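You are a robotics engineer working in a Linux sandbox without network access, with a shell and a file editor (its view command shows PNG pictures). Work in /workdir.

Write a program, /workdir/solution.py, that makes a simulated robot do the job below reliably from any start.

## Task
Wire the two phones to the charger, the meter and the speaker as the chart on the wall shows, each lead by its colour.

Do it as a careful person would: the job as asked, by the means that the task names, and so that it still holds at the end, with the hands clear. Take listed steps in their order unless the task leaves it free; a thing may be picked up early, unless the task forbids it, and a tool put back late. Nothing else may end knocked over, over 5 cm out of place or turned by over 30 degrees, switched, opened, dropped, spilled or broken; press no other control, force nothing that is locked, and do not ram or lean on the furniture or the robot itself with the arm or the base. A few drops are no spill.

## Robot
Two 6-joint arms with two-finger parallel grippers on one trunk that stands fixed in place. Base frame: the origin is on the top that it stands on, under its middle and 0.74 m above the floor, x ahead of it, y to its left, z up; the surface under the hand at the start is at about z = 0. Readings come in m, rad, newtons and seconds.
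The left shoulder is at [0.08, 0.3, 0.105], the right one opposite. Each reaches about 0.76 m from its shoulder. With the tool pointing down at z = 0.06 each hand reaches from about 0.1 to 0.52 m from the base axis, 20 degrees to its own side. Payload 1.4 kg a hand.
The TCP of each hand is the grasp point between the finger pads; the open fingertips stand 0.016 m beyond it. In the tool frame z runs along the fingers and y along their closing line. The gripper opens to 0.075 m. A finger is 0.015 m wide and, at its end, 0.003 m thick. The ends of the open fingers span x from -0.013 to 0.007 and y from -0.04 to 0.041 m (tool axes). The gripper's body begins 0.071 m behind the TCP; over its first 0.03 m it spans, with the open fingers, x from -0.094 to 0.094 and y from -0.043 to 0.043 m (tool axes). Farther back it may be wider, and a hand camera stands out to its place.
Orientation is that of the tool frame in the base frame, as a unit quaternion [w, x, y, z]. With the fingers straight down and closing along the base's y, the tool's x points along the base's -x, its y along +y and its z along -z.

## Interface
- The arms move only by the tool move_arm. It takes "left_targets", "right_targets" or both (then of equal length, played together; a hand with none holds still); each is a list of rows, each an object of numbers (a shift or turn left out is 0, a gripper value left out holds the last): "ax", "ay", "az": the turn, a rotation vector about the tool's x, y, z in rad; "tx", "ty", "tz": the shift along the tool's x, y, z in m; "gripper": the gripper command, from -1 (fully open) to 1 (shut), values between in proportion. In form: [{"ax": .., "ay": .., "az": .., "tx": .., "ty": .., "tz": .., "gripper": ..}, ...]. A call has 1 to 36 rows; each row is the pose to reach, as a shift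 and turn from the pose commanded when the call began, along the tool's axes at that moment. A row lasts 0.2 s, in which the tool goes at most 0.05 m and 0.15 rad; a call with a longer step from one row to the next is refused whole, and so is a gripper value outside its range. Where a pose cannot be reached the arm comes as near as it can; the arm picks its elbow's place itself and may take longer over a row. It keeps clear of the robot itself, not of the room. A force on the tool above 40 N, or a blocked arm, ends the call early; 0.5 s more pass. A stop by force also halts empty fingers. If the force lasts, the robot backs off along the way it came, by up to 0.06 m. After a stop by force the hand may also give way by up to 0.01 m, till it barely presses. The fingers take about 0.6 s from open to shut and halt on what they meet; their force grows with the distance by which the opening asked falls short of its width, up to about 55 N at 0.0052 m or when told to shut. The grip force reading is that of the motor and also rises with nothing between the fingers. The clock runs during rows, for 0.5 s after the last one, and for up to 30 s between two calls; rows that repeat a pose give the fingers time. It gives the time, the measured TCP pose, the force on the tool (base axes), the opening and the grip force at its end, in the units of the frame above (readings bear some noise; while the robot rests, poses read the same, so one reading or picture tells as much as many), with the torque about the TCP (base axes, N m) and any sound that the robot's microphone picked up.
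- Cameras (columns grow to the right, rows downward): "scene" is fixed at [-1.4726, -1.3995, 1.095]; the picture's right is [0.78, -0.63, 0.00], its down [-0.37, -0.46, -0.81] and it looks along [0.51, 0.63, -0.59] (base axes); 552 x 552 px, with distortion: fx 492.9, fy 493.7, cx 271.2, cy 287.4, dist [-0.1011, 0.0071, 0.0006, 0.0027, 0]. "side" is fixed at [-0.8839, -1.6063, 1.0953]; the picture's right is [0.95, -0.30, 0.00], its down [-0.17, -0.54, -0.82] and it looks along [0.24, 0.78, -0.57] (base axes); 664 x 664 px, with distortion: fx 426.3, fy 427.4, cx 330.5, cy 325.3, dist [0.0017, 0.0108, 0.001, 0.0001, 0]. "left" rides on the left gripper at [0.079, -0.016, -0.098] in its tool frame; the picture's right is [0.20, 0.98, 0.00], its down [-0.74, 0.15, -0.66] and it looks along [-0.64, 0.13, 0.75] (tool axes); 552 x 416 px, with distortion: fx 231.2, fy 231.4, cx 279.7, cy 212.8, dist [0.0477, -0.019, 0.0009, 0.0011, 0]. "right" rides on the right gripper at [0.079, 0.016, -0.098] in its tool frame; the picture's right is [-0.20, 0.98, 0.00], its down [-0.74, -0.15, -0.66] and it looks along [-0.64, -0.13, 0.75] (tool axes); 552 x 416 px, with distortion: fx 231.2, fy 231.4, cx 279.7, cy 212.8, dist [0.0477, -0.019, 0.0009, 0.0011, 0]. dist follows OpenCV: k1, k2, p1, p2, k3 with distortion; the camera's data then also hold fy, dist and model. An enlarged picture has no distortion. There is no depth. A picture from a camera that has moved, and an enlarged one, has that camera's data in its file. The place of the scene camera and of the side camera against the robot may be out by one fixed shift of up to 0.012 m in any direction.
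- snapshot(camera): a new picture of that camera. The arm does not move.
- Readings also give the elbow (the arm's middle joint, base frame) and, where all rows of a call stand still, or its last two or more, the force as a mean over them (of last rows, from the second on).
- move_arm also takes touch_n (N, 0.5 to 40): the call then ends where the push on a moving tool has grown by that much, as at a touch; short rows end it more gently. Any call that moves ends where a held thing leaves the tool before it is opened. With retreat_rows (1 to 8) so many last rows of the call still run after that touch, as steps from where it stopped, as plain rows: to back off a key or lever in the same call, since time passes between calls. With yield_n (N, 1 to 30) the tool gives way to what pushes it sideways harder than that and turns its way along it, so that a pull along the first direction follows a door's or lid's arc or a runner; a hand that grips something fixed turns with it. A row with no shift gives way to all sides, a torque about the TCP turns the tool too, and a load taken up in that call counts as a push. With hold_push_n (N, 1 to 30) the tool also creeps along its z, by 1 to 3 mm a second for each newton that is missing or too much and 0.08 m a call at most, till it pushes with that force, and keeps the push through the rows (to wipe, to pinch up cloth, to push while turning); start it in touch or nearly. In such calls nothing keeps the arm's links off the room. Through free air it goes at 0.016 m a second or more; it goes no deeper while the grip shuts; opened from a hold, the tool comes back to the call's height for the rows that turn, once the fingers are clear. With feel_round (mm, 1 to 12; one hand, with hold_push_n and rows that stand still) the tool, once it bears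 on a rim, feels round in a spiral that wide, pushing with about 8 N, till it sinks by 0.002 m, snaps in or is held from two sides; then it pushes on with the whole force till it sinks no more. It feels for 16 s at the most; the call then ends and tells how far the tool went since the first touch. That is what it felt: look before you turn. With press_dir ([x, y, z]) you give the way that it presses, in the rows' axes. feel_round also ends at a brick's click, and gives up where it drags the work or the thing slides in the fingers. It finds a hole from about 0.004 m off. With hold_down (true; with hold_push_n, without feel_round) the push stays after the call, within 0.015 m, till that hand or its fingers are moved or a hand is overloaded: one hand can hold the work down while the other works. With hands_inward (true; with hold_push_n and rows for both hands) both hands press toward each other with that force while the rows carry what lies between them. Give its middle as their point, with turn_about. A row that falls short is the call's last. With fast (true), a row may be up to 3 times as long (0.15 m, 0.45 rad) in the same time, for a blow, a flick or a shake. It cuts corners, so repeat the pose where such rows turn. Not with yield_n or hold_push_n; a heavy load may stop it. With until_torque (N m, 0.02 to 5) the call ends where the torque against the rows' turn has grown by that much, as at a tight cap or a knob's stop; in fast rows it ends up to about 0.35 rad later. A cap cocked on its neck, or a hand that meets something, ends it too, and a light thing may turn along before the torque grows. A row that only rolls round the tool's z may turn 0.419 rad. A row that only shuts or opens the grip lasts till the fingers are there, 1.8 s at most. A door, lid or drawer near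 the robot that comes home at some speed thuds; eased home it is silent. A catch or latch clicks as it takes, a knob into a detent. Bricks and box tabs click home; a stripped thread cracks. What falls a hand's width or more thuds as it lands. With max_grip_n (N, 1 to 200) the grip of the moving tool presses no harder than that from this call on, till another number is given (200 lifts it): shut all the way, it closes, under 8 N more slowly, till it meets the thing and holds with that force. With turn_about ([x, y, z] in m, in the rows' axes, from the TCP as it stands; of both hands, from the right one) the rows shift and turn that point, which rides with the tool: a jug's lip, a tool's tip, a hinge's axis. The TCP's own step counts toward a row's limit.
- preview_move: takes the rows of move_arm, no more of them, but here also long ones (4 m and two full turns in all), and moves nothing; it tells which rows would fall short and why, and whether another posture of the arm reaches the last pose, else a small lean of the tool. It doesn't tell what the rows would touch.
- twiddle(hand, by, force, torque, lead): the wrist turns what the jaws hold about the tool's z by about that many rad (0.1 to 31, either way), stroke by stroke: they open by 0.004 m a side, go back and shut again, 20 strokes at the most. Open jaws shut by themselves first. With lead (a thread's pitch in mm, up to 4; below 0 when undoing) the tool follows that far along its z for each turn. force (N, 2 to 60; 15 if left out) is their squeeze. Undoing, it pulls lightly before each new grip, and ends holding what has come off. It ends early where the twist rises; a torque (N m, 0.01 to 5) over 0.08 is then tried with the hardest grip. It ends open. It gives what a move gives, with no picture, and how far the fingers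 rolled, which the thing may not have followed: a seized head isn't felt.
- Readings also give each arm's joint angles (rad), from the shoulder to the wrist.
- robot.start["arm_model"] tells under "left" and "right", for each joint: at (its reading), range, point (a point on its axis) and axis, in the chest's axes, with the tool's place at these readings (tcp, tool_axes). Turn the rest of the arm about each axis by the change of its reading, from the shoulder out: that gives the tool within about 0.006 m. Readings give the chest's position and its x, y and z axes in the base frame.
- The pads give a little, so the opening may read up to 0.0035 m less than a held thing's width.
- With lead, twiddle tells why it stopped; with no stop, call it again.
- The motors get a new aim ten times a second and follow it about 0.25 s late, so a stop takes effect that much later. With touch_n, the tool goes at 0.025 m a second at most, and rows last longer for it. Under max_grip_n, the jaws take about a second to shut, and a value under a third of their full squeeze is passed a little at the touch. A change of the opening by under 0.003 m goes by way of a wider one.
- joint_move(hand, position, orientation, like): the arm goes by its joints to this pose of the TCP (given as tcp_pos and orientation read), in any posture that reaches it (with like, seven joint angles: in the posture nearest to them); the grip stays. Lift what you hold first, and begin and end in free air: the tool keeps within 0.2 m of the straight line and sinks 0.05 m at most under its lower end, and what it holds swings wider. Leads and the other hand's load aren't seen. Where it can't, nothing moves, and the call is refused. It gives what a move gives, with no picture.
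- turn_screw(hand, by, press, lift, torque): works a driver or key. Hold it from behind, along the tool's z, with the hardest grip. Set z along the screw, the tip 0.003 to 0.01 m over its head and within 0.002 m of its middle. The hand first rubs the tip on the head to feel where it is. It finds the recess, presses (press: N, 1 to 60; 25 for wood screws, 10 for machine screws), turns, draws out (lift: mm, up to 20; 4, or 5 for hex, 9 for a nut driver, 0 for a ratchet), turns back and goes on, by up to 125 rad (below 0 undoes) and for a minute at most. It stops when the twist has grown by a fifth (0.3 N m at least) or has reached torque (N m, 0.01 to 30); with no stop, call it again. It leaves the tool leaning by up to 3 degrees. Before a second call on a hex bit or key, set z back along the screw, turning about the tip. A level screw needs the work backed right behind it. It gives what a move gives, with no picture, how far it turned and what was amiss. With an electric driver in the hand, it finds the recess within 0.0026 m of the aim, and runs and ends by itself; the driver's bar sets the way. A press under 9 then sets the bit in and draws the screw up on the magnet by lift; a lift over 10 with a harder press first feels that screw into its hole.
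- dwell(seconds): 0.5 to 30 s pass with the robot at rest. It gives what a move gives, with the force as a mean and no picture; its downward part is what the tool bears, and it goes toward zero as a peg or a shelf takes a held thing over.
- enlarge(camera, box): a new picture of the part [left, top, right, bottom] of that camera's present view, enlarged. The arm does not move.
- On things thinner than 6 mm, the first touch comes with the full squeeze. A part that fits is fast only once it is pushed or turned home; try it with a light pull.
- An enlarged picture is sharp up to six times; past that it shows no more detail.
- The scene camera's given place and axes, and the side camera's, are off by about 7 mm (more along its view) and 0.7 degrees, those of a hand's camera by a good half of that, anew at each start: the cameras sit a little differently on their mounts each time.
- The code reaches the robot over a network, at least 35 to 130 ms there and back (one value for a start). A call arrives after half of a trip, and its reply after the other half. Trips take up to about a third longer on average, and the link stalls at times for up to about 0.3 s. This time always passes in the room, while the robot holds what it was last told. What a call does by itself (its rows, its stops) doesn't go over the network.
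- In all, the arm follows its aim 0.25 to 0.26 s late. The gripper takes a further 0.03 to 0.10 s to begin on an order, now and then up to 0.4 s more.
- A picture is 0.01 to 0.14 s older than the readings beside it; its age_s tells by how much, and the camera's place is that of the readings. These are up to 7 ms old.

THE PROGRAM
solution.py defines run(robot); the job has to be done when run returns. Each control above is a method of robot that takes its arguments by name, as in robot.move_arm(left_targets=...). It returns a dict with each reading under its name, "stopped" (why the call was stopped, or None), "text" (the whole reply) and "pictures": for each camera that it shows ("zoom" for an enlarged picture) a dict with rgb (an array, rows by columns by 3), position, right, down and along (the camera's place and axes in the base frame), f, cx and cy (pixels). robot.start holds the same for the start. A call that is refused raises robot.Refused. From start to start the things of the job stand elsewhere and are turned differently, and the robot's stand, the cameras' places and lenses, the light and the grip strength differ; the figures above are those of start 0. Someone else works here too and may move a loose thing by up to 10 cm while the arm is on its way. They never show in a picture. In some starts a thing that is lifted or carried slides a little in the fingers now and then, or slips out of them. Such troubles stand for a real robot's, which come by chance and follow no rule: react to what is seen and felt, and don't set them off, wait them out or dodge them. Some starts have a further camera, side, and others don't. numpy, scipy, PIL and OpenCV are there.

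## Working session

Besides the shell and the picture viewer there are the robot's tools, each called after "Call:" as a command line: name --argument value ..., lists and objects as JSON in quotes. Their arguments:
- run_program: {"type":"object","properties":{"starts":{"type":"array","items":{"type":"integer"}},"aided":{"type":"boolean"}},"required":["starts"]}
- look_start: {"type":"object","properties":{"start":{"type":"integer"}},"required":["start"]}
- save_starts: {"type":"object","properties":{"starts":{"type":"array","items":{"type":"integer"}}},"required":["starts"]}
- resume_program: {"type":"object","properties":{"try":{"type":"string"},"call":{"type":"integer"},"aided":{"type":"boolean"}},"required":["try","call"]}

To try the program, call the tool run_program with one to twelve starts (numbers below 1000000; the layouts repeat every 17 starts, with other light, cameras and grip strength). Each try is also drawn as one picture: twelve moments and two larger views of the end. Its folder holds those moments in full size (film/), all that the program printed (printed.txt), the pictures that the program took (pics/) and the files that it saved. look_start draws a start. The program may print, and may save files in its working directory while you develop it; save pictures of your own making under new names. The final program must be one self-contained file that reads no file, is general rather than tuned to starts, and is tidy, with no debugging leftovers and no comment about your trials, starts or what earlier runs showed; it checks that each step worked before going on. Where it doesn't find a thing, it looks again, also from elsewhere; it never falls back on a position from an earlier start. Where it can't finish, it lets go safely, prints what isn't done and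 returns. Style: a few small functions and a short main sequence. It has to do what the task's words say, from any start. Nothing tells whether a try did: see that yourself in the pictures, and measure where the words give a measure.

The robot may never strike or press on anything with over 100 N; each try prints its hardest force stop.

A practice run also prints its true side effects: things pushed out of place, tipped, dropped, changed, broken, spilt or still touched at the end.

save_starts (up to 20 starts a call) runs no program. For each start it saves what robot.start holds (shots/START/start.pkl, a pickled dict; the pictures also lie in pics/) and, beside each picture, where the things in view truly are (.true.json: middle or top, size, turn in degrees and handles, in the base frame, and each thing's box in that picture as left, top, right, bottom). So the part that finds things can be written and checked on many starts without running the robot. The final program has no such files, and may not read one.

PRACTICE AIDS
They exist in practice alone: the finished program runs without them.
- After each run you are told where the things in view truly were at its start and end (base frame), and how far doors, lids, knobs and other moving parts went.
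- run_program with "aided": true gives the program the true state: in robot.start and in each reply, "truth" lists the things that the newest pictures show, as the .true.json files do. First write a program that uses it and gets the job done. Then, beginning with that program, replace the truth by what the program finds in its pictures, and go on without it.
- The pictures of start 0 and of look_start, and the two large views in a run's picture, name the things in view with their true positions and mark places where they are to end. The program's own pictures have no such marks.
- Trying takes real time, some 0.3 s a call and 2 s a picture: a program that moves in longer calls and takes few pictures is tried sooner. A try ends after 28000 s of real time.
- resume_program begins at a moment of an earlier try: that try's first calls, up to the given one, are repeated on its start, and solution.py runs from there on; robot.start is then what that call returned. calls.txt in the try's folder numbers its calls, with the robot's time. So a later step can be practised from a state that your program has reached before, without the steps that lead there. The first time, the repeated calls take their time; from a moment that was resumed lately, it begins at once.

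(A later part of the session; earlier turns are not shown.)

```bash
cd /workdir; mkdir -p tmp; cat > tmp/list.py <<'E'
import json,pickle,sys
for s in range(17):
    t=json.load(open(f'shots/{s}/pics/000_left.true.json'))
    d=pickle.load(open(f'shots/{s}/start.pkl','rb'))
    print('==',s, list(d['pictures']), d['left_tcp_pos'], d['right_tcp_pos'], d['chest position'])
    for x in t['things']:
        print('   ',x['name'],x['centre'],x.get('size',''),x.get('yaw',''),x.get('corners',''))
E
python3 tmp/list.py
```

```text
== 0 ['scene', 'right', 'left', 'side'] [0.3957, 0.2969, 0.1062] [0.3981, -0.2969, 0.1187] [-0.0001, 0.0, 0.1051]
    black lead [0.278, 0.228, 0.002]   [[0.211, 0.227, 0.002], [0.352, 0.184, 0.005], [0.364, 0.237, 0.005], [0.22, 0.26, 0.002]]
    black plug [0.386, 0.232, 0.005] [0.01, 0.01, 0.049] -102.0 
    black plug [0.374, 0.179, 0.005] [0.01, 0.01, 0.049] -102.0 
    orange lead [0.263, 0.038, 0.002]   [[0.2, 0.041, 0.002], [0.221, -0.006, 0.002], [0.349, 0.041, 0.004], [0.331, 0.092, 0.005]]
    orange plug [0.35, 0.099, 0.005] [0.016, 0.009, 0.044] -70.0 
    red lead [0.308, -0.079, 0.003]   [[0.245, -0.078, 0.005], [0.258, -0.121, 0.003], [0.394, -0.076, 0.006], [0.377, -0.025, 0.006]]
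    red plug [0.413, -0.07, 0.006] [0.011, 0.011, 0.045] -72.0 
    purple lead [0.187, -0.07, 0.002]   [[0.128, -0.049, 0.002], [0.132, -0.097, 0.002], [0.271, -0.092, 0.004], [0.268, -0.038, 0.005]]
    blue lead [0.271, -0.258, 0.002]   [[0.211, -0.271, 0.002], [0.347, -0.299, 0.005], [0.357, -0.246, 0.004], [0.223, -0.222, 0.002]]
    blue plug [0.375, -0.25, 0.004] [0.013, 0.008, 0.042] -101.0 
    blue plug [0.367, -0.303, 0.005] [0.016, 0.009, 0.044] -101.0 
    pink phone [0.531, -0.263, 0.038] [0.066, 0.135, 0.015] -90.0 
    test speaker [0.499, 0.175, 0.066] [0.084, 0.07, 0.072] -90.0 
    red swivel cap [0.308, -0.38, 0.007] [0.015, 0.015, 0.013] -90.0 
    charge meter [0.494, -0.166, 0.052] [0.084, 0.06, 0.044] -90.0 
    guide disc [0.46, -0.435, 0.009] [0.11, 0.11, 0.018] -90.0 
== 1 ['scene', 'right', 'left', 'side'] [0.3983, 0.2968, 0.1147] [0.3964, -0.2974, 0.122] [-0.0001, 0.0, 0.105]
    black lead [0.18, 0.291, 0.002]   [[0.114, 0.289, 0.002], [0.255, 0.248, 0.005], [0.266, 0.301, 0.005], [0.122, 0.322, 0.002]]
    black plug [0.288, 0.297, 0.005] [0.01, 0.01, 0.049] -101.0 
    black plug [0.278, 0.244, 0.005] [0.01, 0.01, 0.049] -101.0 
    orange lead [0.27, 0.152, 0.004]   [[0.207, 0.156, 0.003], [0.225, 0.11, 0.006], [0.357, 0.155, 0.004], [0.338, 0.206, 0.005]]
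    orange plug [0.357, 0.213, 0.005] [0.016, 0.009, 0.044] -70.0 
    orange plug [0.374, 0.162, 0.004] [0.013, 0.008, 0.042] -70.0 
    red lead [0.252, 0.093, 0.002]   [[0.188, 0.081, 0.002], [0.329, 0.051, 0.006], [0.338, 0.104, 0.006], [0.198, 0.124, 0.002]]
    red plug [0.358, 0.1, 0.006] [0.011, 0.011, 0.045] -101.0 
    red plug [0.348, 0.047, 0.006] [0.011, 0.011, 0.045] -101.0 
    purple lead [0.254, -0.025, 0.002]   [[0.193, -0.027, 0.002], [0.322, -0.08, 0.004], [0.341, -0.029, 0.005], [0.209, 0.019, 0.002]]
    purple plug [0.359, -0.037, 0.005] [0.016, 0.009, 0.044] -111.0 
    purple plug [0.339, -0.087, 0.004] [0.013, 0.008, 0.042] -111.0 
    blue lead [0.254, -0.23, 0.002]   [[0.195, -0.222, 0.002], [0.208, -0.27, 0.002], [0.341, -0.23, 0.005], [0.324, -0.178, 0.004]]
    blue plug [0.342, -0.172, 0.004] [0.013, 0.008, 0.042] -72.0 
    blue plug [0.36, -0.223, 0.005] [0.016, 0.009, 0.044] -72.0 
    test speaker [0.499, 0.275, 0.066] [0.084, 0.07, 0.072] -90.0 
== 2 ['scene', 'right', 'left', 'side'] [0.3977, 0.2969, 0.1138] [0.3982, -0.2967, 0.1203] [-0.0, 0.0001, 0.1051]
    black lead [0.298, 0.386, 0.002]   [[0.234, 0.396, 0.002], [0.36, 0.326, 0.005], [0.384, 0.374, 0.005], [0.249, 0.43, 0.002]]
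    black plug [0.404, 0.365, 0.005] [0.01, 0.01, 0.049] -116.0 
    black plug [0.381, 0.316, 0.005] [0.01, 0.01, 0.049] -116.0 
    orange lead [0.307, 0.206, 0.002]   [[0.247, 0.224, 0.002], [0.253, 0.176, 0.002], [0.392, 0.188, 0.004], [0.386, 0.242, 0.005]]
    orange plug [0.406, 0.244, 0.005] [0.016, 0.009, 0.044] -84.0 
    orange plug [0.411, 0.19, 0.004] [0.013, 0.008, 0.042] -84.0 
    red lead [0.241, 0.119, 0.002]   [[0.176, 0.109, 0.002], [0.316, 0.074, 0.006], [0.328, 0.127, 0.006], [0.188, 0.152, 0.002]]
    red plug [0.348, 0.123, 0.006] [0.011, 0.011, 0.045] -103.0 
    red plug [0.336, 0.07, 0.006] [0.011, 0.011, 0.045] -103.0 
    purple lead [0.292, 0.038, 0.002]   [[0.23, 0.027, 0.002], [0.36, -0.01, 0.004], [0.382, 0.039, 0.005], [0.241, 0.074, 0.002]]
    blue lead [0.206, -0.087, 0.002]   [[0.146, -0.098, 0.002], [0.281, -0.13, 0.005], [0.292, -0.078, 0.004], [0.155, -0.052, 0.002]]
    test speaker [0.499, 0.325, 0.066] [0.084, 0.07, 0.072] -90.0 
    lock knob [0.365, -0.33, 0.009] [0.028, 0.028, 0.018] -90.0 
    guide disc [0.46, -0.285, 0.009] [0.11, 0.11, 0.018] -90.0 
    purple swivel cap [0.308, -0.278, 0.007] [0.015, 0.015, 0.013] -90.0 
    green swivel cap [0.308, -0.326, 0.007] [0.015, 0.015, 0.013] -90.0 
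== 3 ['scene', 'right', 'left', 'side'] [0.398, 0.2968, 0.1043] [0.3981, -0.2969, 0.1203] [-0.0001, -0.0, 0.1049]
    black lead [0.277, 0.187, 0.002]   [[0.209, 0.179, 0.002], [0.368, 0.165, 0.005], [0.347, 0.215, 0.005], [0.217, 0.216, 0.002]]
    black plug [0.368, 0.224, 0.005] [0.01, 0.01, 0.049] -67.0 
    black plug [0.389, 0.174, 0.005] [0.01, 0.01, 0.049] -67.0 
    orange lead [0.217, 0.134, 0.002]   [[0.158, 0.12, 0.002], [0.291, 0.09, 0.004], [0.303, 0.142, 0.005], [0.165, 0.171, 0.002]]
    orange plug [0.322, 0.138, 0.005] [0.016, 0.009, 0.044] -103.0 
    orange plug [0.309, 0.085, 0.004] [0.013, 0.008, 0.042] -103.0 
    red lead [0.293, 0.033, 0.002]   [[0.232, 0.05, 0.002], [0.233, 0.006, 0.002], [0.377, 0.012, 0.006], [0.373, 0.066, 0.006]]
    red plug [0.393, 0.067, 0.006] [0.011, 0.011, 0.045] -86.0 
    red plug [0.397, 0.014, 0.006] [0.011, 0.011, 0.045] -86.0 
    purple lead [0.289, -0.091, 0.002]   [[0.233, -0.114, 0.002], [0.369, -0.122, 0.004], [0.372, -0.069, 0.005], [0.232, -0.063, 0.002]]
    purple plug [0.392, -0.07, 0.005] [0.016, 0.009, 0.044] -93.0 
    purple plug [0.388, -0.124, 0.004] [0.013, 0.008, 0.042] -93.0 
    blue lead [0.216, -0.229, 0.002]   [[0.154, -0.23, 0.002], [0.173, -0.273, 0.002], [0.302, -0.22, 0.005], [0.28, -0.171, 0.004]]
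    blue plug [0.297, -0.163, 0.004] [0.013, 0.008, 0.042] -66.0 
    blue plug [0.32, -0.212, 0.005] [0.016, 0.009, 0.044] -66.0 
    test speaker [0.499, 0.225, 0.066] [0.084, 0.07, 0.072] -90.0 
== 4 ['scene', 'right', 'left', 'side'] [0.3983, 0.2972, 0.1182] [0.3987, -0.2968, 0.1269] [0.0001, -0.0001, 0.1049]
    black lead [0.182, 0.202, 0.002]   [[0.117, 0.211, 0.002], [0.121, 0.177, 0.002], [0.268, 0.188, 0.005], [0.259, 0.242, 0.005]]
    black plug [0.282, 0.245, 0.005] [0.01, 0.01, 0.049] -81.0 
    black plug [0.29, 0.192, 0.005] [0.01, 0.01, 0.049] -81.0 
    orange lead [0.283, 0.109, 0.002]   [[0.22, 0.118, 0.002], [0.235, 0.071, 0.002], [0.369, 0.106, 0.004], [0.354, 0.158, 0.005]]
    orange plug [0.374, 0.164, 0.005] [0.016, 0.009, 0.044] -74.0 
    orange plug [0.387, 0.111, 0.004] [0.013, 0.008, 0.042] -74.0 
    red lead [0.237, 0.015, 0.002]   [[0.178, 0.036, 0.002], [0.175, -0.008, 0.002], [0.319, -0.013, 0.006], [0.32, 0.041, 0.006]]
    purple lead [0.276, -0.109, 0.003]   [[0.216, -0.091, 0.005], [0.222, -0.139, 0.003], [0.361, -0.125, 0.004], [0.355, -0.072, 0.005]]
    purple plug [0.375, -0.069, 0.005] [0.016, 0.009, 0.044] -84.0 
    purple plug [0.38, -0.123, 0.004] [0.013, 0.008, 0.042] -84.0 
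    blue lead [0.197, -0.127, 0.002]   [[0.141, -0.15, 0.002], [0.277, -0.16, 0.005], [0.281, -0.106, 0.004], [0.142, -0.1, 0.002]]
    blue plug [0.3, -0.107, 0.004] [0.013, 0.008, 0.042] -94.0 
    blue plug [0.297, -0.161, 0.005] [0.016, 0.009, 0.044] -94.0 
    test speaker [0.499, 0.225, 0.066] [0.084, 0.07, 0.072] -90.0 
    red swivel cap [0.308, -0.33, 0.007] [0.015, 0.015, 0.013] -90.0 
    guide disc [0.46, -0.385, 0.009] [0.11, 0.11, 0.018] -90.0 
== 5 ['scene', 'right', 'left', 'side'] [0.3972, 0.2966, 0.1135] [0.3979, -0.2969, 0.1206] [-0.0, -0.0002, 0.105]
    black lead [0.286, 0.201, 0.002]   [[0.222, 0.211, 0.002], [0.349, 0.141, 0.005], [0.372, 0.19, 0.005], [0.237, 0.245, 0.002]]
    black plug [0.392, 0.18, 0.005] [0.01, 0.01, 0.049] -115.0 
    black plug [0.369, 0.132, 0.005] [0.01, 0.01, 0.049] -115.0 
    orange lead [0.29, 0.037, 0.002]   [[0.226, 0.03, 0.002], [0.383, 0.022, 0.004], [0.355, 0.068, 0.005], [0.227, 0.066, 0.002]]
    orange plug [0.372, 0.078, 0.005] [0.016, 0.009, 0.044] -58.0 
    orange plug [0.399, 0.031, 0.004] [0.013, 0.008, 0.042] -58.0 
    red lead [0.234, -0.022, 0.002]   [[0.169, -0.037, 0.002], [0.311, -0.06, 0.006], [0.319, -0.007, 0.006], [0.178, 0.006, 0.002]]
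    red plug [0.339, -0.01, 0.006] [0.011, 0.011, 0.045] -98.0 
    red plug [0.332, -0.063, 0.006] [0.011, 0.011, 0.045] -98.0 
    purple lead [0.304, -0.177, 0.002]   [[0.246, -0.195, 0.002], [0.392, -0.2, 0.004], [0.38, -0.147, 0.005], [0.245, -0.15, 0.002]]
    purple plug [0.4, -0.143, 0.005] [0.016, 0.009, 0.044] -77.0 
    purple plug [0.411, -0.196, 0.004] [0.013, 0.008, 0.042] -77.0 
    blue lead [0.205, -0.24, 0.002]   [[0.147, -0.262, 0.002], [0.286, -0.271, 0.005], [0.288, -0.217, 0.004], [0.152, -0.212, 0.002]]
    blue plug [0.307, -0.217, 0.004] [0.013, 0.008, 0.042] -92.0 
    blue plug [0.306, -0.271, 0.005] [0.016, 0.009, 0.044] -92.0 
    pink phone [0.531, -0.263, 0.038] [0.066, 0.135, 0.015] -90.0 
== 6 ['scene', 'right', 'left', 'side'] [0.3976, 0.2973, 0.1141] [0.3978, -0.2975, 0.1215] [0.0001, 0.0001, 0.1049]
    black lead [0.234, 0.336, 0.002]   [[0.171, 0.356, 0.002], [0.172, 0.319, 0.002], [0.316, 0.307, 0.005], [0.317, 0.361, 0.005]]
    black plug [0.34, 0.361, 0.005] [0.01, 0.01, 0.049] -91.0 
    black plug [0.339, 0.307, 0.005] [0.01, 0.01, 0.049] -91.0 
    orange lead [0.197, 0.113, 0.002]   [[0.134, 0.107, 0.002], [0.162, 0.064, 0.002], [0.282, 0.129, 0.004], [0.256, 0.176, 0.005]]
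    orange plug [0.274, 0.186, 0.005] [0.016, 0.009, 0.044] -61.0 
    orange plug [0.298, 0.138, 0.004] [0.013, 0.008, 0.042] -61.0 
    red lead [0.199, 0.014, 0.002]   [[0.137, 0.003, 0.002], [0.156, -0.036, 0.002], [0.284, 0.031, 0.006], [0.258, 0.078, 0.006]]
    red plug [0.275, 0.088, 0.006] [0.011, 0.011, 0.045] -61.0 
    red plug [0.302, 0.041, 0.006] [0.011, 0.011, 0.045] -61.0 
    purple lead [0.228, -0.091, 0.002]   [[0.165, -0.082, 0.002], [0.182, -0.131, 0.002], [0.314, -0.097, 0.004], [0.301, -0.045, 0.005]]
    purple plug [0.32, -0.04, 0.005] [0.016, 0.009, 0.044] -75.0 
    purple plug [0.332, -0.092, 0.004] [0.013, 0.008, 0.042] -75.0 
    blue lead [0.244, -0.206, 0.002]   [[0.183, -0.21, 0.002], [0.207, -0.254, 0.002], [0.33, -0.193, 0.005], [0.305, -0.145, 0.004]]
    blue plug [0.322, -0.136, 0.004] [0.013, 0.008, 0.042] -63.0 
    blue plug [0.347, -0.184, 0.005] [0.016, 0.009, 0.044] -63.0 
    test speaker [0.449, 0.275, 0.066] [0.084, 0.07, 0.072] -90.0 
== 7 ['scene', 'right', 'left', 'side'] [0.3985, 0.2968, 0.1152] [0.3975, -0.2975, 0.1208] [-0.0, 0.0, 0.105]
    black lead [0.193, 0.275, 0.003]   [[0.13, 0.266, 0.002], [0.271, 0.236, 0.007], [0.278, 0.29, 0.005], [0.133, 0.303, 0.002]]
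    black plug [0.301, 0.287, 0.005] [0.01, 0.01, 0.049] -99.0 
    black plug [0.293, 0.233, 0.006] [0.01, 0.01, 0.049] -98.0 
    orange lead [0.299, 0.226, 0.002]   [[0.241, 0.209, 0.002], [0.375, 0.186, 0.004], [0.385, 0.239, 0.005], [0.246, 0.261, 0.002]]
    orange plug [0.404, 0.235, 0.005] [0.016, 0.009, 0.044] -100.0 
    orange plug [0.394, 0.182, 0.004] [0.013, 0.008, 0.042] -100.0 
    red lead [0.283, 0.055, 0.003]   [[0.221, 0.049, 0.004], [0.238, 0.008, 0.002], [0.371, 0.064, 0.006], [0.346, 0.114, 0.006]]
    red plug [0.365, 0.121, 0.006] [0.011, 0.011, 0.045] -68.0 
    red plug [0.39, 0.072, 0.006] [0.011, 0.011, 0.045] -67.0 
    purple lead [0.26, 0.03, 0.003]   [[0.201, 0.028, 0.002], [0.325, -0.03, 0.004], [0.344, 0.021, 0.006], [0.216, 0.078, 0.002]]
    purple plug [0.362, 0.013, 0.005] [0.016, 0.009, 0.044] -112.0 
    purple plug [0.342, -0.037, 0.004] [0.013, 0.008, 0.042] -111.0 
    blue lead [0.285, -0.111, 0.002]   [[0.227, -0.132, 0.002], [0.365, -0.142, 0.005], [0.368, -0.088, 0.004], [0.232, -0.082, 0.002]]
    blue plug [0.387, -0.089, 0.004] [0.013, 0.008, 0.042] -93.0 
    blue plug [0.385, -0.143, 0.005] [0.016, 0.009, 0.044] -93.0 
    test speaker [0.499, 0.325, 0.066] [0.084, 0.07, 0.072] -90.0 
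== 8 ['scene', 'right', 'left', 'side'] [0.3979, 0.2968, 0.1072] [0.3995, -0.2973, 0.1266] [-0.0, 0.0001, 0.105]
    black lead [0.283, 0.241, 0.002]   [[0.22, 0.26, 0.002], [0.221, 0.224, 0.002], [0.365, 0.213, 0.005], [0.366, 0.267, 0.005]]
    black plug [0.388, 0.266, 0.005] [0.01, 0.01, 0.049] -91.0 
    black plug [0.387, 0.212, 0.005] [0.01, 0.01, 0.049] -91.0 
    orange lead [0.271, 0.151, 0.002]   [[0.215, 0.132, 0.002], [0.35, 0.114, 0.004], [0.357, 0.168, 0.005], [0.217, 0.183, 0.002]]
    orange plug [0.376, 0.166, 0.005] [0.016, 0.009, 0.044] -97.0 
    orange plug [0.369, 0.112, 0.004] [0.013, 0.008, 0.042] -97.0 
    red lead [0.291, -0.025, 0.003]   [[0.229, -0.018, 0.002], [0.236, -0.061, 0.002], [0.377, -0.033, 0.006], [0.366, 0.019, 0.006]]
    red plug [0.386, 0.023, 0.006] [0.011, 0.011, 0.045] -78.0 
    red plug [0.397, -0.029, 0.006] [0.011, 0.011, 0.045] -79.0 
    purple lead [0.286, -0.079, 0.003]   [[0.224, -0.076, 0.004], [0.352, -0.131, 0.004], [0.37, -0.093, 0.005], [0.244, -0.032, 0.004]]
    purple plug [0.389, -0.099, 0.005] [0.016, 0.009, 0.044] -108.0 
    purple plug [0.369, -0.138, 0.004] [0.013, 0.008, 0.042] -112.0 
    blue lead [0.325, -0.278, 0.002]   [[0.266, -0.263, 0.002], [0.275, -0.312, 0.002], [0.41, -0.294, 0.005], [0.403, -0.24, 0.004]]
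    blue plug [0.421, -0.237, 0.004] [0.013, 0.008, 0.042] -82.0 
    blue plug [0.43, -0.291, 0.005] [0.016, 0.009, 0.044] -82.0 
    test speaker [0.499, 0.225, 0.066] [0.084, 0.07, 0.072] -90.0 
== 9 ['scene', 'right', 'left', 'side'] [0.3979, 0.2968, 0.125] [0.3987, -0.2974, 0.1272] [0.0, 0.0, 0.1051]
    black lead [0.253, 0.245, 0.002]   [[0.191, 0.222, 0.002], [0.21, 0.194, 0.002], [0.335, 0.273, 0.005], [0.302, 0.316, 0.005]]
    black plug [0.32, 0.33, 0.005] [0.01, 0.01, 0.049] -53.0 
    black plug [0.353, 0.286, 0.005] [0.01, 0.01, 0.049] -53.0 
    orange lead [0.309, 0.143, 0.002]   [[0.246, 0.151, 0.002], [0.262, 0.105, 0.002], [0.397, 0.14, 0.004], [0.38, 0.191, 0.005]]
    orange plug [0.399, 0.197, 0.005] [0.016, 0.009, 0.044] -72.0 
    orange plug [0.415, 0.146, 0.004] [0.013, 0.008, 0.042] -73.0 
    red lead [0.296, 0.061, 0.002]   [[0.234, 0.074, 0.002], [0.238, 0.03, 0.002], [0.381, 0.045, 0.006], [0.375, 0.098, 0.006]]
    red plug [0.395, 0.101, 0.006] [0.011, 0.011, 0.045] -83.0 
    red plug [0.402, 0.047, 0.006] [0.011, 0.011, 0.045] -83.0 
    purple lead [0.264, -0.02, 0.002]   [[0.203, -0.026, 0.002], [0.335, -0.069, 0.004], [0.351, -0.018, 0.005], [0.215, 0.02, 0.002]]
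    blue plug [0.338, -0.168, 0.004] [0.013, 0.008, 0.042] -96.0 
    blue plug [0.333, -0.222, 0.005] [0.016, 0.009, 0.044] -96.0 
    test speaker [0.499, 0.275, 0.066] [0.084, 0.07, 0.072] -90.0 
    guide disc [0.46, -0.335, 0.009] [0.11, 0.11, 0.018] -90.0 
    lock knob [0.365, -0.38, 0.009] [0.028, 0.028, 0.018] -90.0 
    purple swivel cap [0.308, -0.328, 0.007] [0.015, 0.015, 0.013] -90.0 
== 10 ['scene', 'right', 'left', 'side'] [0.3981, 0.2969, 0.1135] [0.3979, -0.2969, 0.1201] [0.0, 0.0, 0.105]
    black lead [0.259, 0.362, 0.002]   [[0.194, 0.374, 0.002], [0.197, 0.34, 0.002], [0.344, 0.344, 0.005], [0.338, 0.398, 0.005]]
    black plug [0.361, 0.4, 0.005] [0.01, 0.01, 0.049] -84.0 
    black plug [0.367, 0.347, 0.005] [0.01, 0.01, 0.049] -84.0 
    orange lead [0.255, 0.258, 0.002]   [[0.194, 0.245, 0.002], [0.331, 0.216, 0.004], [0.34, 0.269, 0.005], [0.202, 0.293, 0.002]]
    orange plug [0.36, 0.266, 0.005] [0.016, 0.009, 0.044] -101.0 
    orange plug [0.349, 0.213, 0.004] [0.013, 0.008, 0.042] -101.0 
    red lead [0.199, 0.143, 0.002]   [[0.134, 0.133, 0.002], [0.275, 0.101, 0.006], [0.285, 0.154, 0.006], [0.145, 0.175, 0.002]]
    red plug [0.305, 0.15, 0.006] [0.011, 0.011, 0.045] -101.0 
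    red plug [0.295, 0.097, 0.006] [0.011, 0.011, 0.045] -101.0 
    purple lead [0.265, -0.02, 0.002]   [[0.202, -0.011, 0.002], [0.216, -0.057, 0.002], [0.352, -0.025, 0.004], [0.338, 0.027, 0.005]]
    purple plug [0.357, 0.032, 0.005] [0.016, 0.009, 0.044] -75.0 
    purple plug [0.37, -0.02, 0.004] [0.013, 0.008, 0.042] -75.0 
    blue lead [0.188, -0.046, 0.003]   [[0.129, -0.038, 0.002], [0.242, -0.114, 0.005], [0.272, -0.068, 0.005], [0.154, 0.005, 0.003]]
    blue plug [0.288, -0.079, 0.005] [0.013, 0.008, 0.042] -124.0 
    blue plug [0.259, -0.125, 0.005] [0.016, 0.009, 0.044] -123.0 
    test speaker [0.449, 0.325, 0.066] [0.084, 0.07, 0.072] -90.0 
== 11 ['scene', 'right', 'left', 'side'] [0.3961, 0.2971, 0.1139] [0.3974, -0.2972, 0.1213] [0.0001, 0.0, 0.1047]
    black lead [0.209, 0.402, 0.002]   [[0.142, 0.397, 0.002], [0.286, 0.362, 0.005], [0.294, 0.415, 0.005], [0.149, 0.431, 0.002]]
    black plug [0.317, 0.411, 0.005] [0.01, 0.01, 0.049] -99.0 
    black plug [0.308, 0.358, 0.005] [0.01, 0.01, 0.049] -99.0 
    orange lead [0.217, 0.273, 0.002]   [[0.158, 0.255, 0.002], [0.297, 0.239, 0.004], [0.302, 0.292, 0.005], [0.162, 0.303, 0.002]]
    orange plug [0.322, 0.29, 0.005] [0.016, 0.009, 0.044] -95.0 
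    orange plug [0.315, 0.237, 0.004] [0.013, 0.008, 0.042] -95.0 
    red lead [0.188, 0.113, 0.003]   [[0.126, 0.111, 0.003], [0.139, 0.069, 0.006], [0.273, 0.119, 0.006], [0.256, 0.169, 0.006]]
    purple lead [0.206, 0.041, 0.003]   [[0.147, 0.067, 0.002], [0.153, 0.016, 0.002], [0.289, 0.01, 0.004], [0.286, 0.063, 0.005]]
    purple plug [0.306, 0.063, 0.005] [0.016, 0.009, 0.044] -92.0 
    purple plug [0.308, 0.009, 0.004] [0.013, 0.008, 0.042] -93.0 
    blue lead [0.204, -0.116, 0.002]   [[0.144, -0.107, 0.002], [0.157, -0.156, 0.002], [0.29, -0.116, 0.005], [0.274, -0.065, 0.004]]
    test speaker [0.449, 0.375, 0.066] [0.084, 0.07, 0.072] -90.0 
    white phone [0.481, 0.278, 0.038] [0.066, 0.135, 0.015] -90.0 
    guide disc [0.41, -0.235, 0.009] [0.11, 0.11, 0.018] -90.0 
    lock knob [0.315, -0.28, 0.009] [0.028, 0.028, 0.018] -90.0 
    bench charger [0.459, 0.16, 0.052] [0.126, 0.09, 0.044] -90.0 
== 12 ['scene', 'right', 'left', 'side'] [0.3975, 0.2971, 0.1186] [0.3975, -0.2971, 0.1251] [-0.0001, -0.0001, 0.1051]
    black lead [0.227, 0.231, 0.002]   [[0.163, 0.25, 0.002], [0.159, 0.215, 0.002], [0.321, 0.215, 0.005], [0.296, 0.263, 0.005]]
    black plug [0.316, 0.272, 0.005] [0.01, 0.01, 0.049] -66.0 
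    black plug [0.341, 0.226, 0.005] [0.01, 0.01, 0.049] -62.0 
    orange lead [0.186, 0.21, 0.006]   [[0.129, 0.2, 0.002], [0.246, 0.154, 0.011], [0.252, 0.234, 0.006], [0.138, 0.24, 0.004]]
    red lead [0.24, 0.166, 0.004]   [[0.175, 0.158, 0.003], [0.319, 0.124, 0.006], [0.32, 0.169, 0.006], [0.187, 0.2, 0.008]]
    red plug [0.339, 0.163, 0.006] [0.011, 0.011, 0.045] -108.0 
    red plug [0.338, 0.117, 0.006] [0.011, 0.011, 0.045] -109.0 
    purple lead [0.157, 0.004, 0.003]   [[0.098, 0.015, 0.002], [0.109, -0.036, 0.004], [0.239, 0.0, 0.004], [0.234, 0.052, 0.005]]
    purple plug [0.254, 0.057, 0.005] [0.016, 0.009, 0.044] -74.0 
    blue lead [0.106, -0.069, 0.003]   [[0.048, -0.081, 0.002], [0.184, -0.113, 0.005], [0.187, -0.065, 0.004], [0.058, -0.032, 0.007]]
    blue plug [0.205, -0.069, 0.004] [0.013, 0.008, 0.042] -104.0 
    blue plug [0.203, -0.118, 0.005] [0.016, 0.009, 0.044] -104.0 
    test speaker [0.449, 0.275, 0.066] [0.084, 0.07, 0.072] -90.0 
    guide disc [0.41, -0.335, 0.009] [0.11, 0.11, 0.018] -90.0 
    lock knob [0.315, -0.38, 0.009] [0.028, 0.028, 0.018] -90.0 
    white phone [0.481, 0.178, 0.038] [0.066, 0.135, 0.015] -90.0 
== 13 ['scene', 'right', 'left', 'side'] [0.3972, 0.2973, 0.1141] [0.3973, -0.2974, 0.1214] [-0.0, 0.0, 0.105]
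    black lead [0.301, 0.293, 0.002]   [[0.238, 0.316, 0.002], [0.355, 0.226, 0.005], [0.385, 0.271, 0.005], [0.258, 0.343, 0.002]]
    black plug [0.403, 0.259, 0.005] [0.01, 0.01, 0.049] -123.0 
    black plug [0.374, 0.213, 0.005] [0.01, 0.01, 0.049] -123.0 
    orange lead [0.253, 0.078, 0.003]   [[0.193, 0.088, 0.003], [0.203, 0.037, 0.005], [0.327, 0.067, 0.004], [0.336, 0.13, 0.005]]
    orange plug [0.355, 0.136, 0.005] [0.016, 0.009, 0.044] -70.0 
    orange plug [0.344, 0.074, 0.004] [0.013, 0.008, 0.042] -69.0 
    red lead [0.256, 0.006, 0.003]   [[0.192, -0.008, 0.002], [0.342, -0.035, 0.006], [0.331, 0.024, 0.006], [0.2, 0.035, 0.002]]
    red plug [0.351, 0.018, 0.006] [0.011, 0.011, 0.045] -104.0 
    red plug [0.362, -0.038, 0.006] [0.011, 0.011, 0.045] -100.0 
    purple lead [0.295, -0.106, 0.002]   [[0.237, -0.082, 0.002], [0.239, -0.131, 0.002], [0.378, -0.132, 0.004], [0.377, -0.078, 0.005]]
    purple plug [0.397, -0.078, 0.005] [0.016, 0.009, 0.044] -89.0 
    purple plug [0.397, -0.132, 0.004] [0.013, 0.008, 0.042] -89.0 
    blue lead [0.254, -0.189, 0.002]   [[0.193, -0.199, 0.002], [0.327, -0.235, 0.005], [0.34, -0.182, 0.004], [0.207, -0.151, 0.002]]
    blue plug [0.358, -0.186, 0.004] [0.013, 0.008, 0.042] -103.0 
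    blue plug [0.347, -0.239, 0.005] [0.016, 0.009, 0.044] -103.0 
    test speaker [0.499, 0.225, 0.066] [0.084, 0.07, 0.072] -90.0 
== 14 ['scene', 'right', 'left', 'side'] [0.3978, 0.2968, 0.106] [0.3979, -0.2969, 0.1203] [0.0001, 0.0, 0.1051]
    black lead [0.283, 0.219, 0.002]   [[0.217, 0.214, 0.002], [0.228, 0.182, 0.002], [0.37, 0.224, 0.005], [0.35, 0.274, 0.005]]
    black plug [0.371, 0.282, 0.005] [0.01, 0.01, 0.049] -69.0 
    black plug [0.391, 0.232, 0.005] [0.01, 0.01, 0.049] -69.0 
    orange lead [0.273, 0.18, 0.002]   [[0.212, 0.194, 0.002], [0.324, 0.11, 0.004], [0.355, 0.155, 0.005], [0.24, 0.234, 0.002]]
    orange plug [0.372, 0.143, 0.005] [0.016, 0.009, 0.044] -125.0 
    orange plug [0.339, 0.099, 0.004] [0.013, 0.008, 0.042] -126.0 
    red lead [0.296, 0.094, 0.002]   [[0.23, 0.094, 0.002], [0.364, 0.04, 0.006], [0.383, 0.091, 0.006], [0.248, 0.134, 0.002]]
    red plug [0.402, 0.084, 0.006] [0.011, 0.011, 0.045] -111.0 
    red plug [0.383, 0.033, 0.006] [0.011, 0.011, 0.045] -110.0 
    purple lead [0.29, -0.1, 0.002]   [[0.231, -0.076, 0.002], [0.233, -0.125, 0.002], [0.372, -0.127, 0.004], [0.372, -0.073, 0.005]]
    purple plug [0.392, -0.072, 0.005] [0.016, 0.009, 0.044] -89.0 
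    purple plug [0.391, -0.126, 0.004] [0.013, 0.008, 0.042] -89.0 
    blue lead [0.222, -0.168, 0.002]   [[0.161, -0.179, 0.002], [0.296, -0.211, 0.005], [0.308, -0.158, 0.004], [0.171, -0.133, 0.002]]
    blue plug [0.326, -0.162, 0.004] [0.013, 0.008, 0.042] -102.0 
    blue plug [0.316, -0.215, 0.005] [0.016, 0.009, 0.044] -102.0 
    test speaker [0.499, 0.225, 0.066] [0.084, 0.07, 0.072] -90.0 
== 15 ['scene', 'right', 'left', 'side'] [0.3977, 0.2973, 0.1132] [0.3983, -0.2972, 0.1199] [0.0001, -0.0001, 0.1048]
    black lead [0.277, 0.17, 0.003]   [[0.211, 0.167, 0.002], [0.225, 0.133, 0.002], [0.365, 0.171, 0.005], [0.347, 0.222, 0.005]]
    black plug [0.368, 0.229, 0.005] [0.01, 0.01, 0.049] -71.0 
    black plug [0.386, 0.179, 0.005] [0.01, 0.01, 0.049] -71.0 
    orange lead [0.286, 0.105, 0.003]   [[0.226, 0.101, 0.004], [0.353, 0.049, 0.004], [0.372, 0.099, 0.005], [0.241, 0.15, 0.004]]
    orange plug [0.391, 0.092, 0.005] [0.016, 0.009, 0.044] -110.0 
    orange plug [0.37, 0.043, 0.004] [0.013, 0.008, 0.042] -111.0 
    red lead [0.258, -0.039, 0.002]   [[0.193, -0.05, 0.002], [0.334, -0.08, 0.006], [0.344, -0.027, 0.006], [0.203, -0.008, 0.002]]
    red plug [0.364, -0.03, 0.006] [0.011, 0.011, 0.045] -100.0 
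    red plug [0.354, -0.083, 0.006] [0.011, 0.011, 0.045] -100.0 
    purple lead [0.286, -0.182, 0.004]   [[0.222, -0.174, 0.002], [0.238, -0.22, 0.005], [0.374, -0.186, 0.005], [0.357, -0.136, 0.005]]
    purple plug [0.376, -0.132, 0.005] [0.016, 0.009, 0.044] -78.0 
    purple plug [0.392, -0.182, 0.004] [0.013, 0.008, 0.042] -80.0 
    blue lead [0.3, -0.233, 0.002]   [[0.24, -0.228, 0.002], [0.357, -0.298, 0.005], [0.385, -0.252, 0.004], [0.264, -0.184, 0.002]]
    blue plug [0.401, -0.261, 0.004] [0.013, 0.008, 0.042] -120.0 
    blue plug [0.374, -0.308, 0.005] [0.016, 0.009, 0.044] -121.0 
    pink phone [0.531, -0.263, 0.038] [0.066, 0.135, 0.015] -90.0 
== 16 ['scene', 'right', 'left', 'side'] [0.3975, 0.297, 0.1064] [0.3975, -0.297, 0.1205] [-0.0002, -0.0001, 0.1051]
    black lead [0.305, 0.296, 0.002]   [[0.243, 0.316, 0.002], [0.359, 0.228, 0.005], [0.388, 0.273, 0.005], [0.262, 0.347, 0.002]]
    black plug [0.407, 0.261, 0.005] [0.01, 0.01, 0.049] -124.0 
    black plug [0.377, 0.216, 0.005] [0.01, 0.01, 0.049] -124.0 
    orange lead [0.267, 0.128, 0.002]   [[0.209, 0.114, 0.002], [0.341, 0.083, 0.004], [0.353, 0.136, 0.005], [0.216, 0.165, 0.002]]
    orange plug [0.373, 0.131, 0.005] [0.016, 0.009, 0.044] -103.0 
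    orange plug [0.36, 0.079, 0.004] [0.013, 0.008, 0.042] -103.0 
    red lead [0.255, -0.077, 0.003]   [[0.196, -0.098, 0.002], [0.221, -0.134, 0.002], [0.336, -0.048, 0.007], [0.303, -0.004, 0.006]]
    red plug [0.319, 0.008, 0.006] [0.011, 0.011, 0.045] -52.0 
    red plug [0.352, -0.035, 0.006] [0.011, 0.011, 0.045] -51.0 
    purple lead [0.317, -0.104, 0.003]   [[0.255, -0.091, 0.004], [0.269, -0.141, 0.004], [0.403, -0.116, 0.004], [0.393, -0.063, 0.005]]
    purple plug [0.412, -0.06, 0.005] [0.016, 0.009, 0.044] -81.0 
    purple plug [0.421, -0.113, 0.004] [0.013, 0.008, 0.042] -81.0 
    blue lead [0.275, -0.286, 0.002]   [[0.215, -0.268, 0.002], [0.218, -0.311, 0.002], [0.365, -0.3, 0.005], [0.348, -0.249, 0.004]]
    blue plug [0.366, -0.243, 0.004] [0.013, 0.008, 0.042] -72.0 
    blue plug [0.384, -0.294, 0.005] [0.016, 0.009, 0.044] -72.0 
    test speaker [0.499, 0.225, 0.066] [0.084, 0.07, 0.072] -90.0 
```

```bash
cd /workdir; cat > tmp/mont.py <<'E'
import pickle,cv2,numpy as np
ims=[]
for s in range(17):
    d=pickle.load(open(f'shots/{s}/start.pkl','rb'))
    r=np.hstack([np.rot90(d['pictures']['left']['rgb'],2),np.rot90(d['pictures']['right']['rgb'],2)]).copy()
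    cv2.putText(r,str(s),(10,30),0,1,(255,255,0),2)
    ims.append(r)
for k in range(0,17,6):
    g=ims[k:k+6]
    while len(g)<6: g.append(np.zeros_like(g[0]))
    m=np.vstack([np.hstack(g[i:i+2]) for i in (0,2,4)])
    cv2.imwrite(f'tmp/m{k//6}.png',m[:,:,::-1])
E
python3 tmp/mont.py
```

```text
(no output)
```

View /workdir/tmp/m0.png

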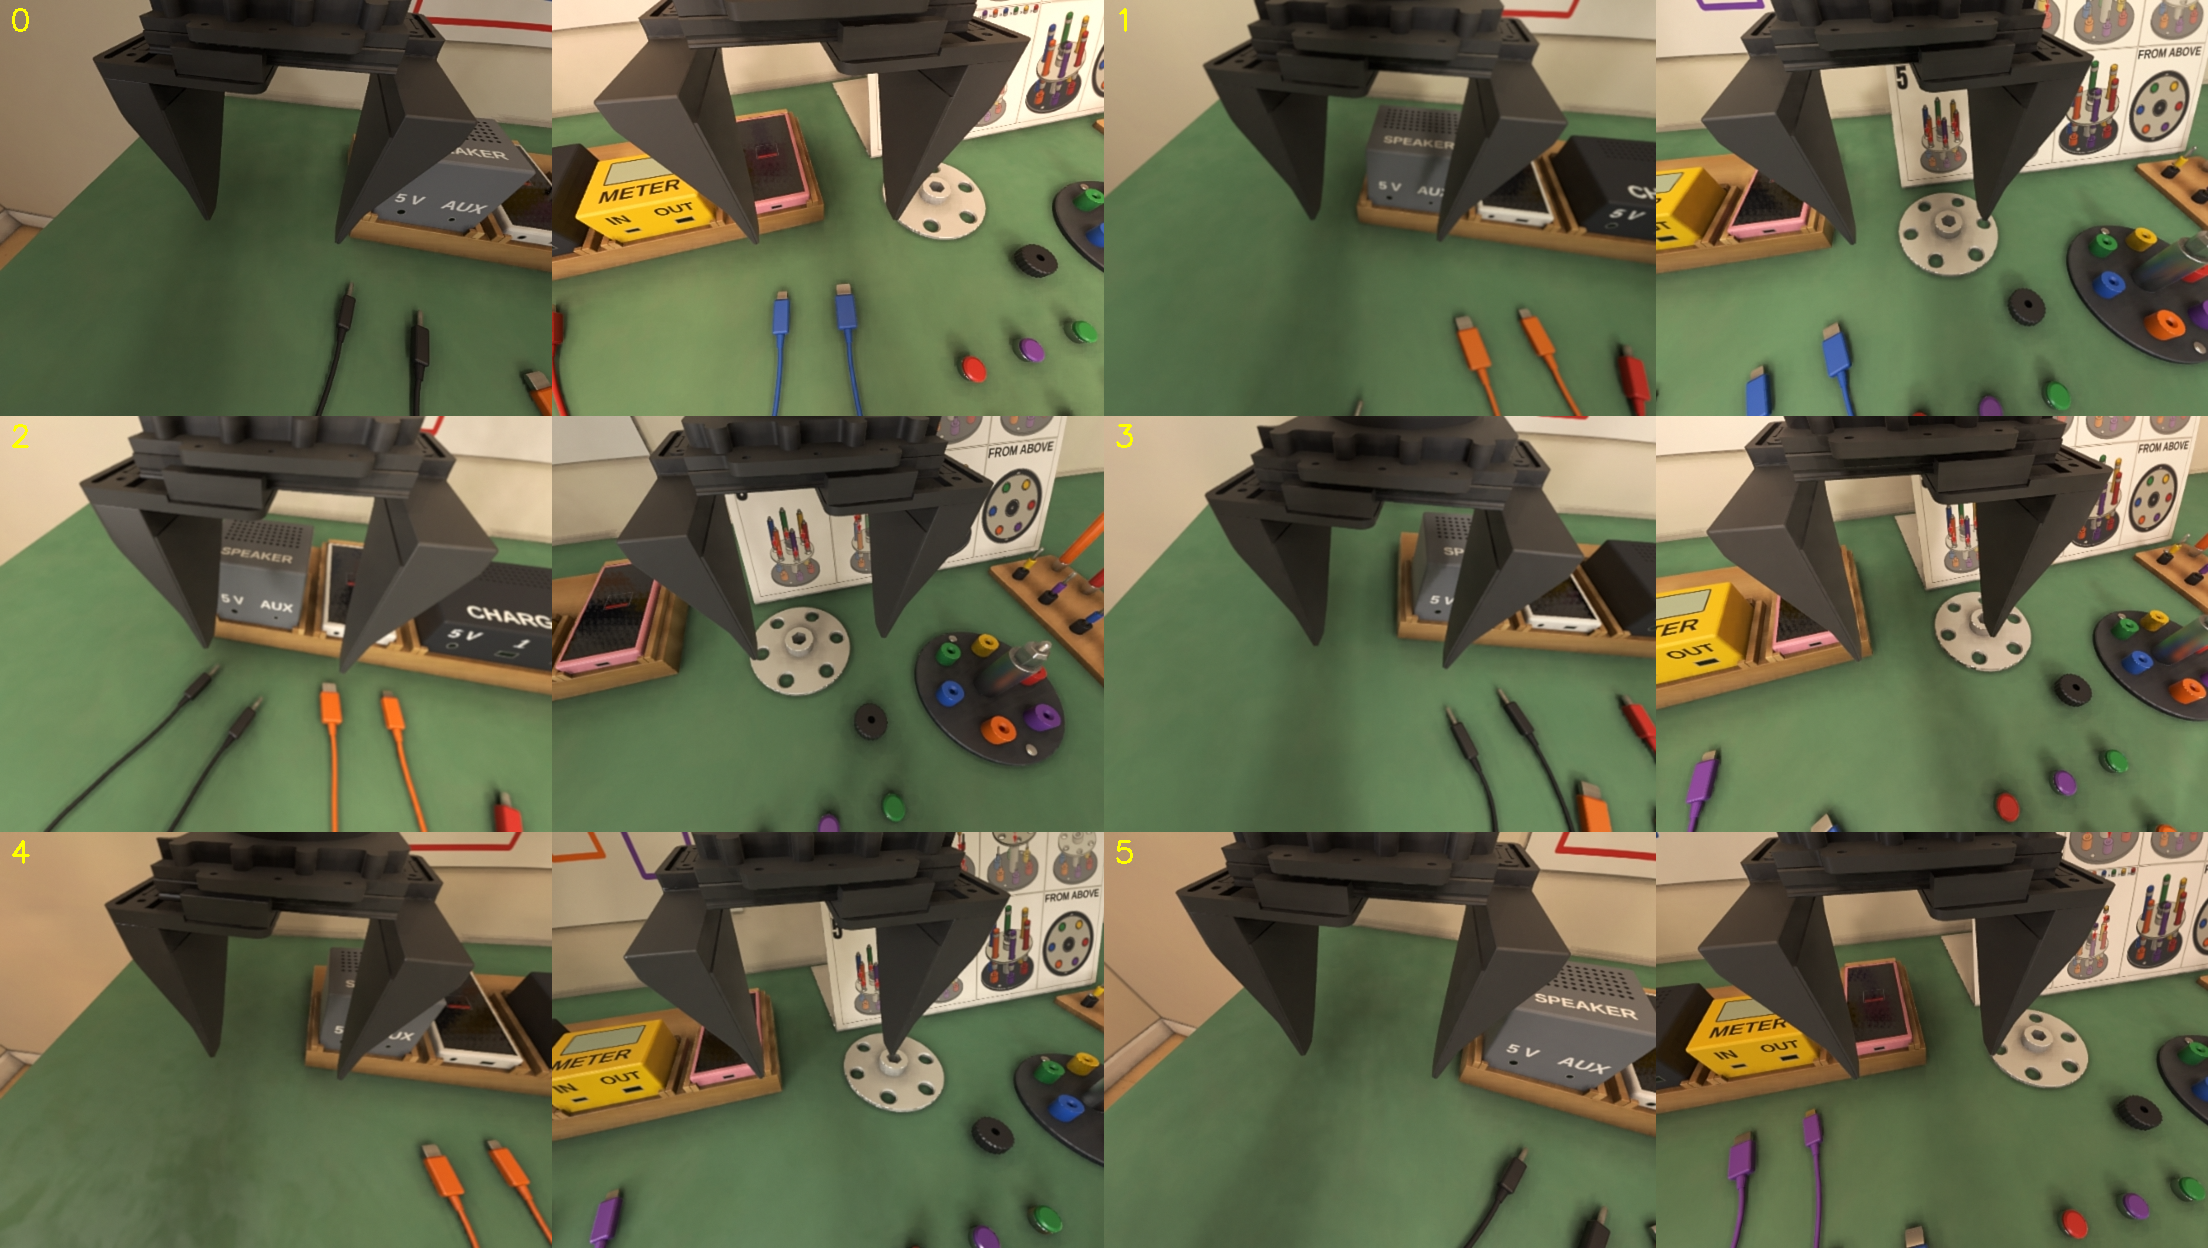

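```bash
cd /workdir; cat > solution.py <<'E'
import numpy as np
def run(robot):
    print([m for m in dir(robot) if not m.startswith('_')])
    r=robot.enlarge(camera='scene',box=[395,95,500,200])
    print({k:v for k,v in r.items() if k!='pictures'})
    print({k:{a:(b.shape if a=='rgb' else b) for a,b in v.items()} for k,v in r['pictures'].items()})
    r=robot.enlarge(camera='side',box=[505,180,615,290])
    r=robot.enlarge(camera='right',box=[380,150,530,260])
    print({k:{a:(b.shape if a=='rgb' else b) for a,b in v.items()} for k,v in r['pictures'].items()})
    r=robot.enlarge(camera='right',box=[230,60,340,140])
    r=robot.enlarge(camera='scene',box=[290,60,500,270])
    print(robot.start.get('truth'))
E
```

```text
(no output)
```

Call:
run_program --starts '[0]' --aided true

```text
start 0: the program ran to its end; ended at 0 s after 5 calls; force stops 0; side effects: none; picture: runs/002_start0/film.png
truly, at the start (base frame, m): black lead middle [0.278, 0.228, 0.002]; black plug middle [0.386, 0.232, 0.005], turned -102.0 degrees; black plug middle [0.374, 0.179, 0.005], turned -102.0 degrees; orange lead middle [0.263, 0.038, 0.002]; orange plug middle [0.35, 0.099, 0.005], turned -70.0 degrees; red lead middle [0.308, -0.079, 0.003]; red plug middle [0.413, -0.07, 0.006], turned -72.0 degrees; purple lead middle [0.187, -0.07, 0.002]; blue lead middle [0.271, -0.258, 0.002]; blue plug middle [0.375, -0.25, 0.004], turned -101.0 degrees; blue plug middle [0.367, -0.303, 0.005], turned -101.0 degrees; pink phone middle [0.531, -0.263, 0.038], turned -90.0 degrees; test speaker middle [0.499, 0.175, 0.066], turned -90.0 degrees; red swivel cap middle [0.308, -0.38, 0.007], turned -90.0 degrees; charge meter middle [0.494, -0.166, 0.052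], turned -90.0 degrees; guide disc middle [0.46, -0.435, 0.009], turned -90.0 degrees
truly, at the end (base frame, m): black lead middle [0.278, 0.228, 0.002]; black plug middle [0.386, 0.232, 0.005], turned -102.0 degrees; black plug middle [0.374, 0.179, 0.005], turned -102.0 degrees; orange lead middle [0.263, 0.038, 0.002]; orange plug middle [0.35, 0.099, 0.005], turned -70.0 degrees; orange plug middle [0.367, 0.047, 0.004], turned -70.0 degrees; red lead middle [0.308, -0.079, 0.003]; red plug middle [0.396, -0.019, 0.006], turned -72.0 degrees; red plug middle [0.413, -0.07, 0.006], turned -72.0 degrees; purple lead middle [0.187, -0.07, 0.002]; purple plug middle [0.288, -0.037, 0.005], turned -86.0 degrees; purple plug middle [0.29, -0.091, 0.004], turned -86.0 degrees; blue lead middle [0.271, -0.258, 0.002]; blue plug middle [0.375, -0.25, 0.004], turned -101.0 degrees; blue plug middle [0.367, -0.303, 0.005], turned -101.0 degrees; pink phone middle [0.531, -0.263, 0.038], turned -90.0 degrees
age_s': 0.033, 'rgb': (417, 552, 3)}}
[{'name': 'black lead', 'centre': [0.278, 0.228, 0.002], 'corners': [[0.211, 0.227, 0.002], [0.352, 0.184, 0.005], [0.364, 0.237, 0.005], [0.22, 0.26, 0.002]], 'top_z': 0.005}, {'name': 'black plug', 'centre': [0.386, 0.232, 0.005], 'size': [0.01, 0.01, 0.049], 'yaw': -102.0, 'tilt': 90, 'foot_top_z': [0.0, 0.01]}, {'name': 'black plug', 'centre': [0.374, 0.179, 0.005], 'size': [0.01, 0.01, 0.049], 'yaw': -102.0, 'tilt': 90, 'foot_top_z': [0.0, 0.01]}, {'name': 'orange lead', 'centre': [0.263, 0.038, 0.002], 'corners': [[0.2, 0.041, 0.002], [0.221, -0.006, 0.002], [0.349, 0.041, 0.004], [0.331, 0.092, 0.005]], 'top_z': 0.005}, {'name': 'orange plug', 'centre': [0.35, 0.099, 0.005], 'size': [0.016, 0.009, 0.044], 'yaw': -70.0, 'tilt':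 90, 'foot_top_z': [0.0, 0.009]}, {'name': 'red lead', 'centre': [0.308, -0.079, 0.003], 'corners': [[0.245, -0.078, 0.005], [0.258, -0.121, 0.003], [0.394, -0.076, 0.006], [0.377, -0.025, 0.006]], 'top_z': 0.006}, {'name': 'red plug', 'centre': [0.413, -0.07, 0.006], 'size': [0.011, 0.011, 0.045], 'yaw': -72.0, 'tilt': 90, 'foot_top_z': [0.0, 0.011]}, {'name': 'purple lead', 'centre': [0.187, -0.07, 0.002], 'corners': [[0.128, -0.049, 0.002], [0.132, -0.097, 0.002], [0.271, -0.092, 0.004], [0.268, -0.038, 0.005]], 'top_z': 0.005}, {'name': 'blue lead', 'centre': [0.271, -0.258, 0.002], 'corners': [[0.211, -0.271, 0.002], [0.347, -0.299, 0.005], [0.357, -0.246, 0.004], [0.223, -0.222, 0.002]], 'top_z': 0.005}, {'name': 'blue plug', 'centre': [0.375, -0.25, 0.004], 'size': [0.013, 0.008, 0.042], 'yaw': -101.0, 'tilt': 90, 'foot_top_z': [0.0, 0.008]}, {'name': 'blue plug', 'centre': [0.367, -0.303, 0.005], 'size': [0.016, 0.009, 0.044], 'yaw': -101.0, 'tilt': 90, 'foot_top_z': [0.0, 0.009]}, {'name': 'pink phone', 'centre': [0.531, -0.263, 0.038], 'size': [0.066, 0.135, 0.015], 'yaw': -90.0, 'tilt': 0, 'foot_top_z': [0.03, 0.045]}, {'name': 'test speaker', 'centre': [0.499, 0.175, 0.066], 'size': [0.084, 0.07, 0.072], 'yaw': -90.0, 'tilt': 0, 'foot_top_z': [0.03, 0.102]}, {'name': 'red swivel cap', 'centre': [0.308, -0.38, 0.007], 'size': [0.015, 0.015, 0.013], 'yaw': -90.0, 'tilt': 0, 'foot_top_z': [0.0, 0.013]}, {'name': 'charge meter', 'centre': [0.494, -0.166, 0.052], 'size': [0.084, 0.06, 0.044], 'yaw': -90.0, 'tilt': 0, 'foot_top_z': [0.03, 0.074]}, {'name': 'guide disc', 'centre': [0.46, -0.435, 0.009], 'size': [0.11, 0.11, 0.018], 'yaw': -90.0, 'tilt': 0, 'foot_top_z': [0.0, 0.018]}]
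```

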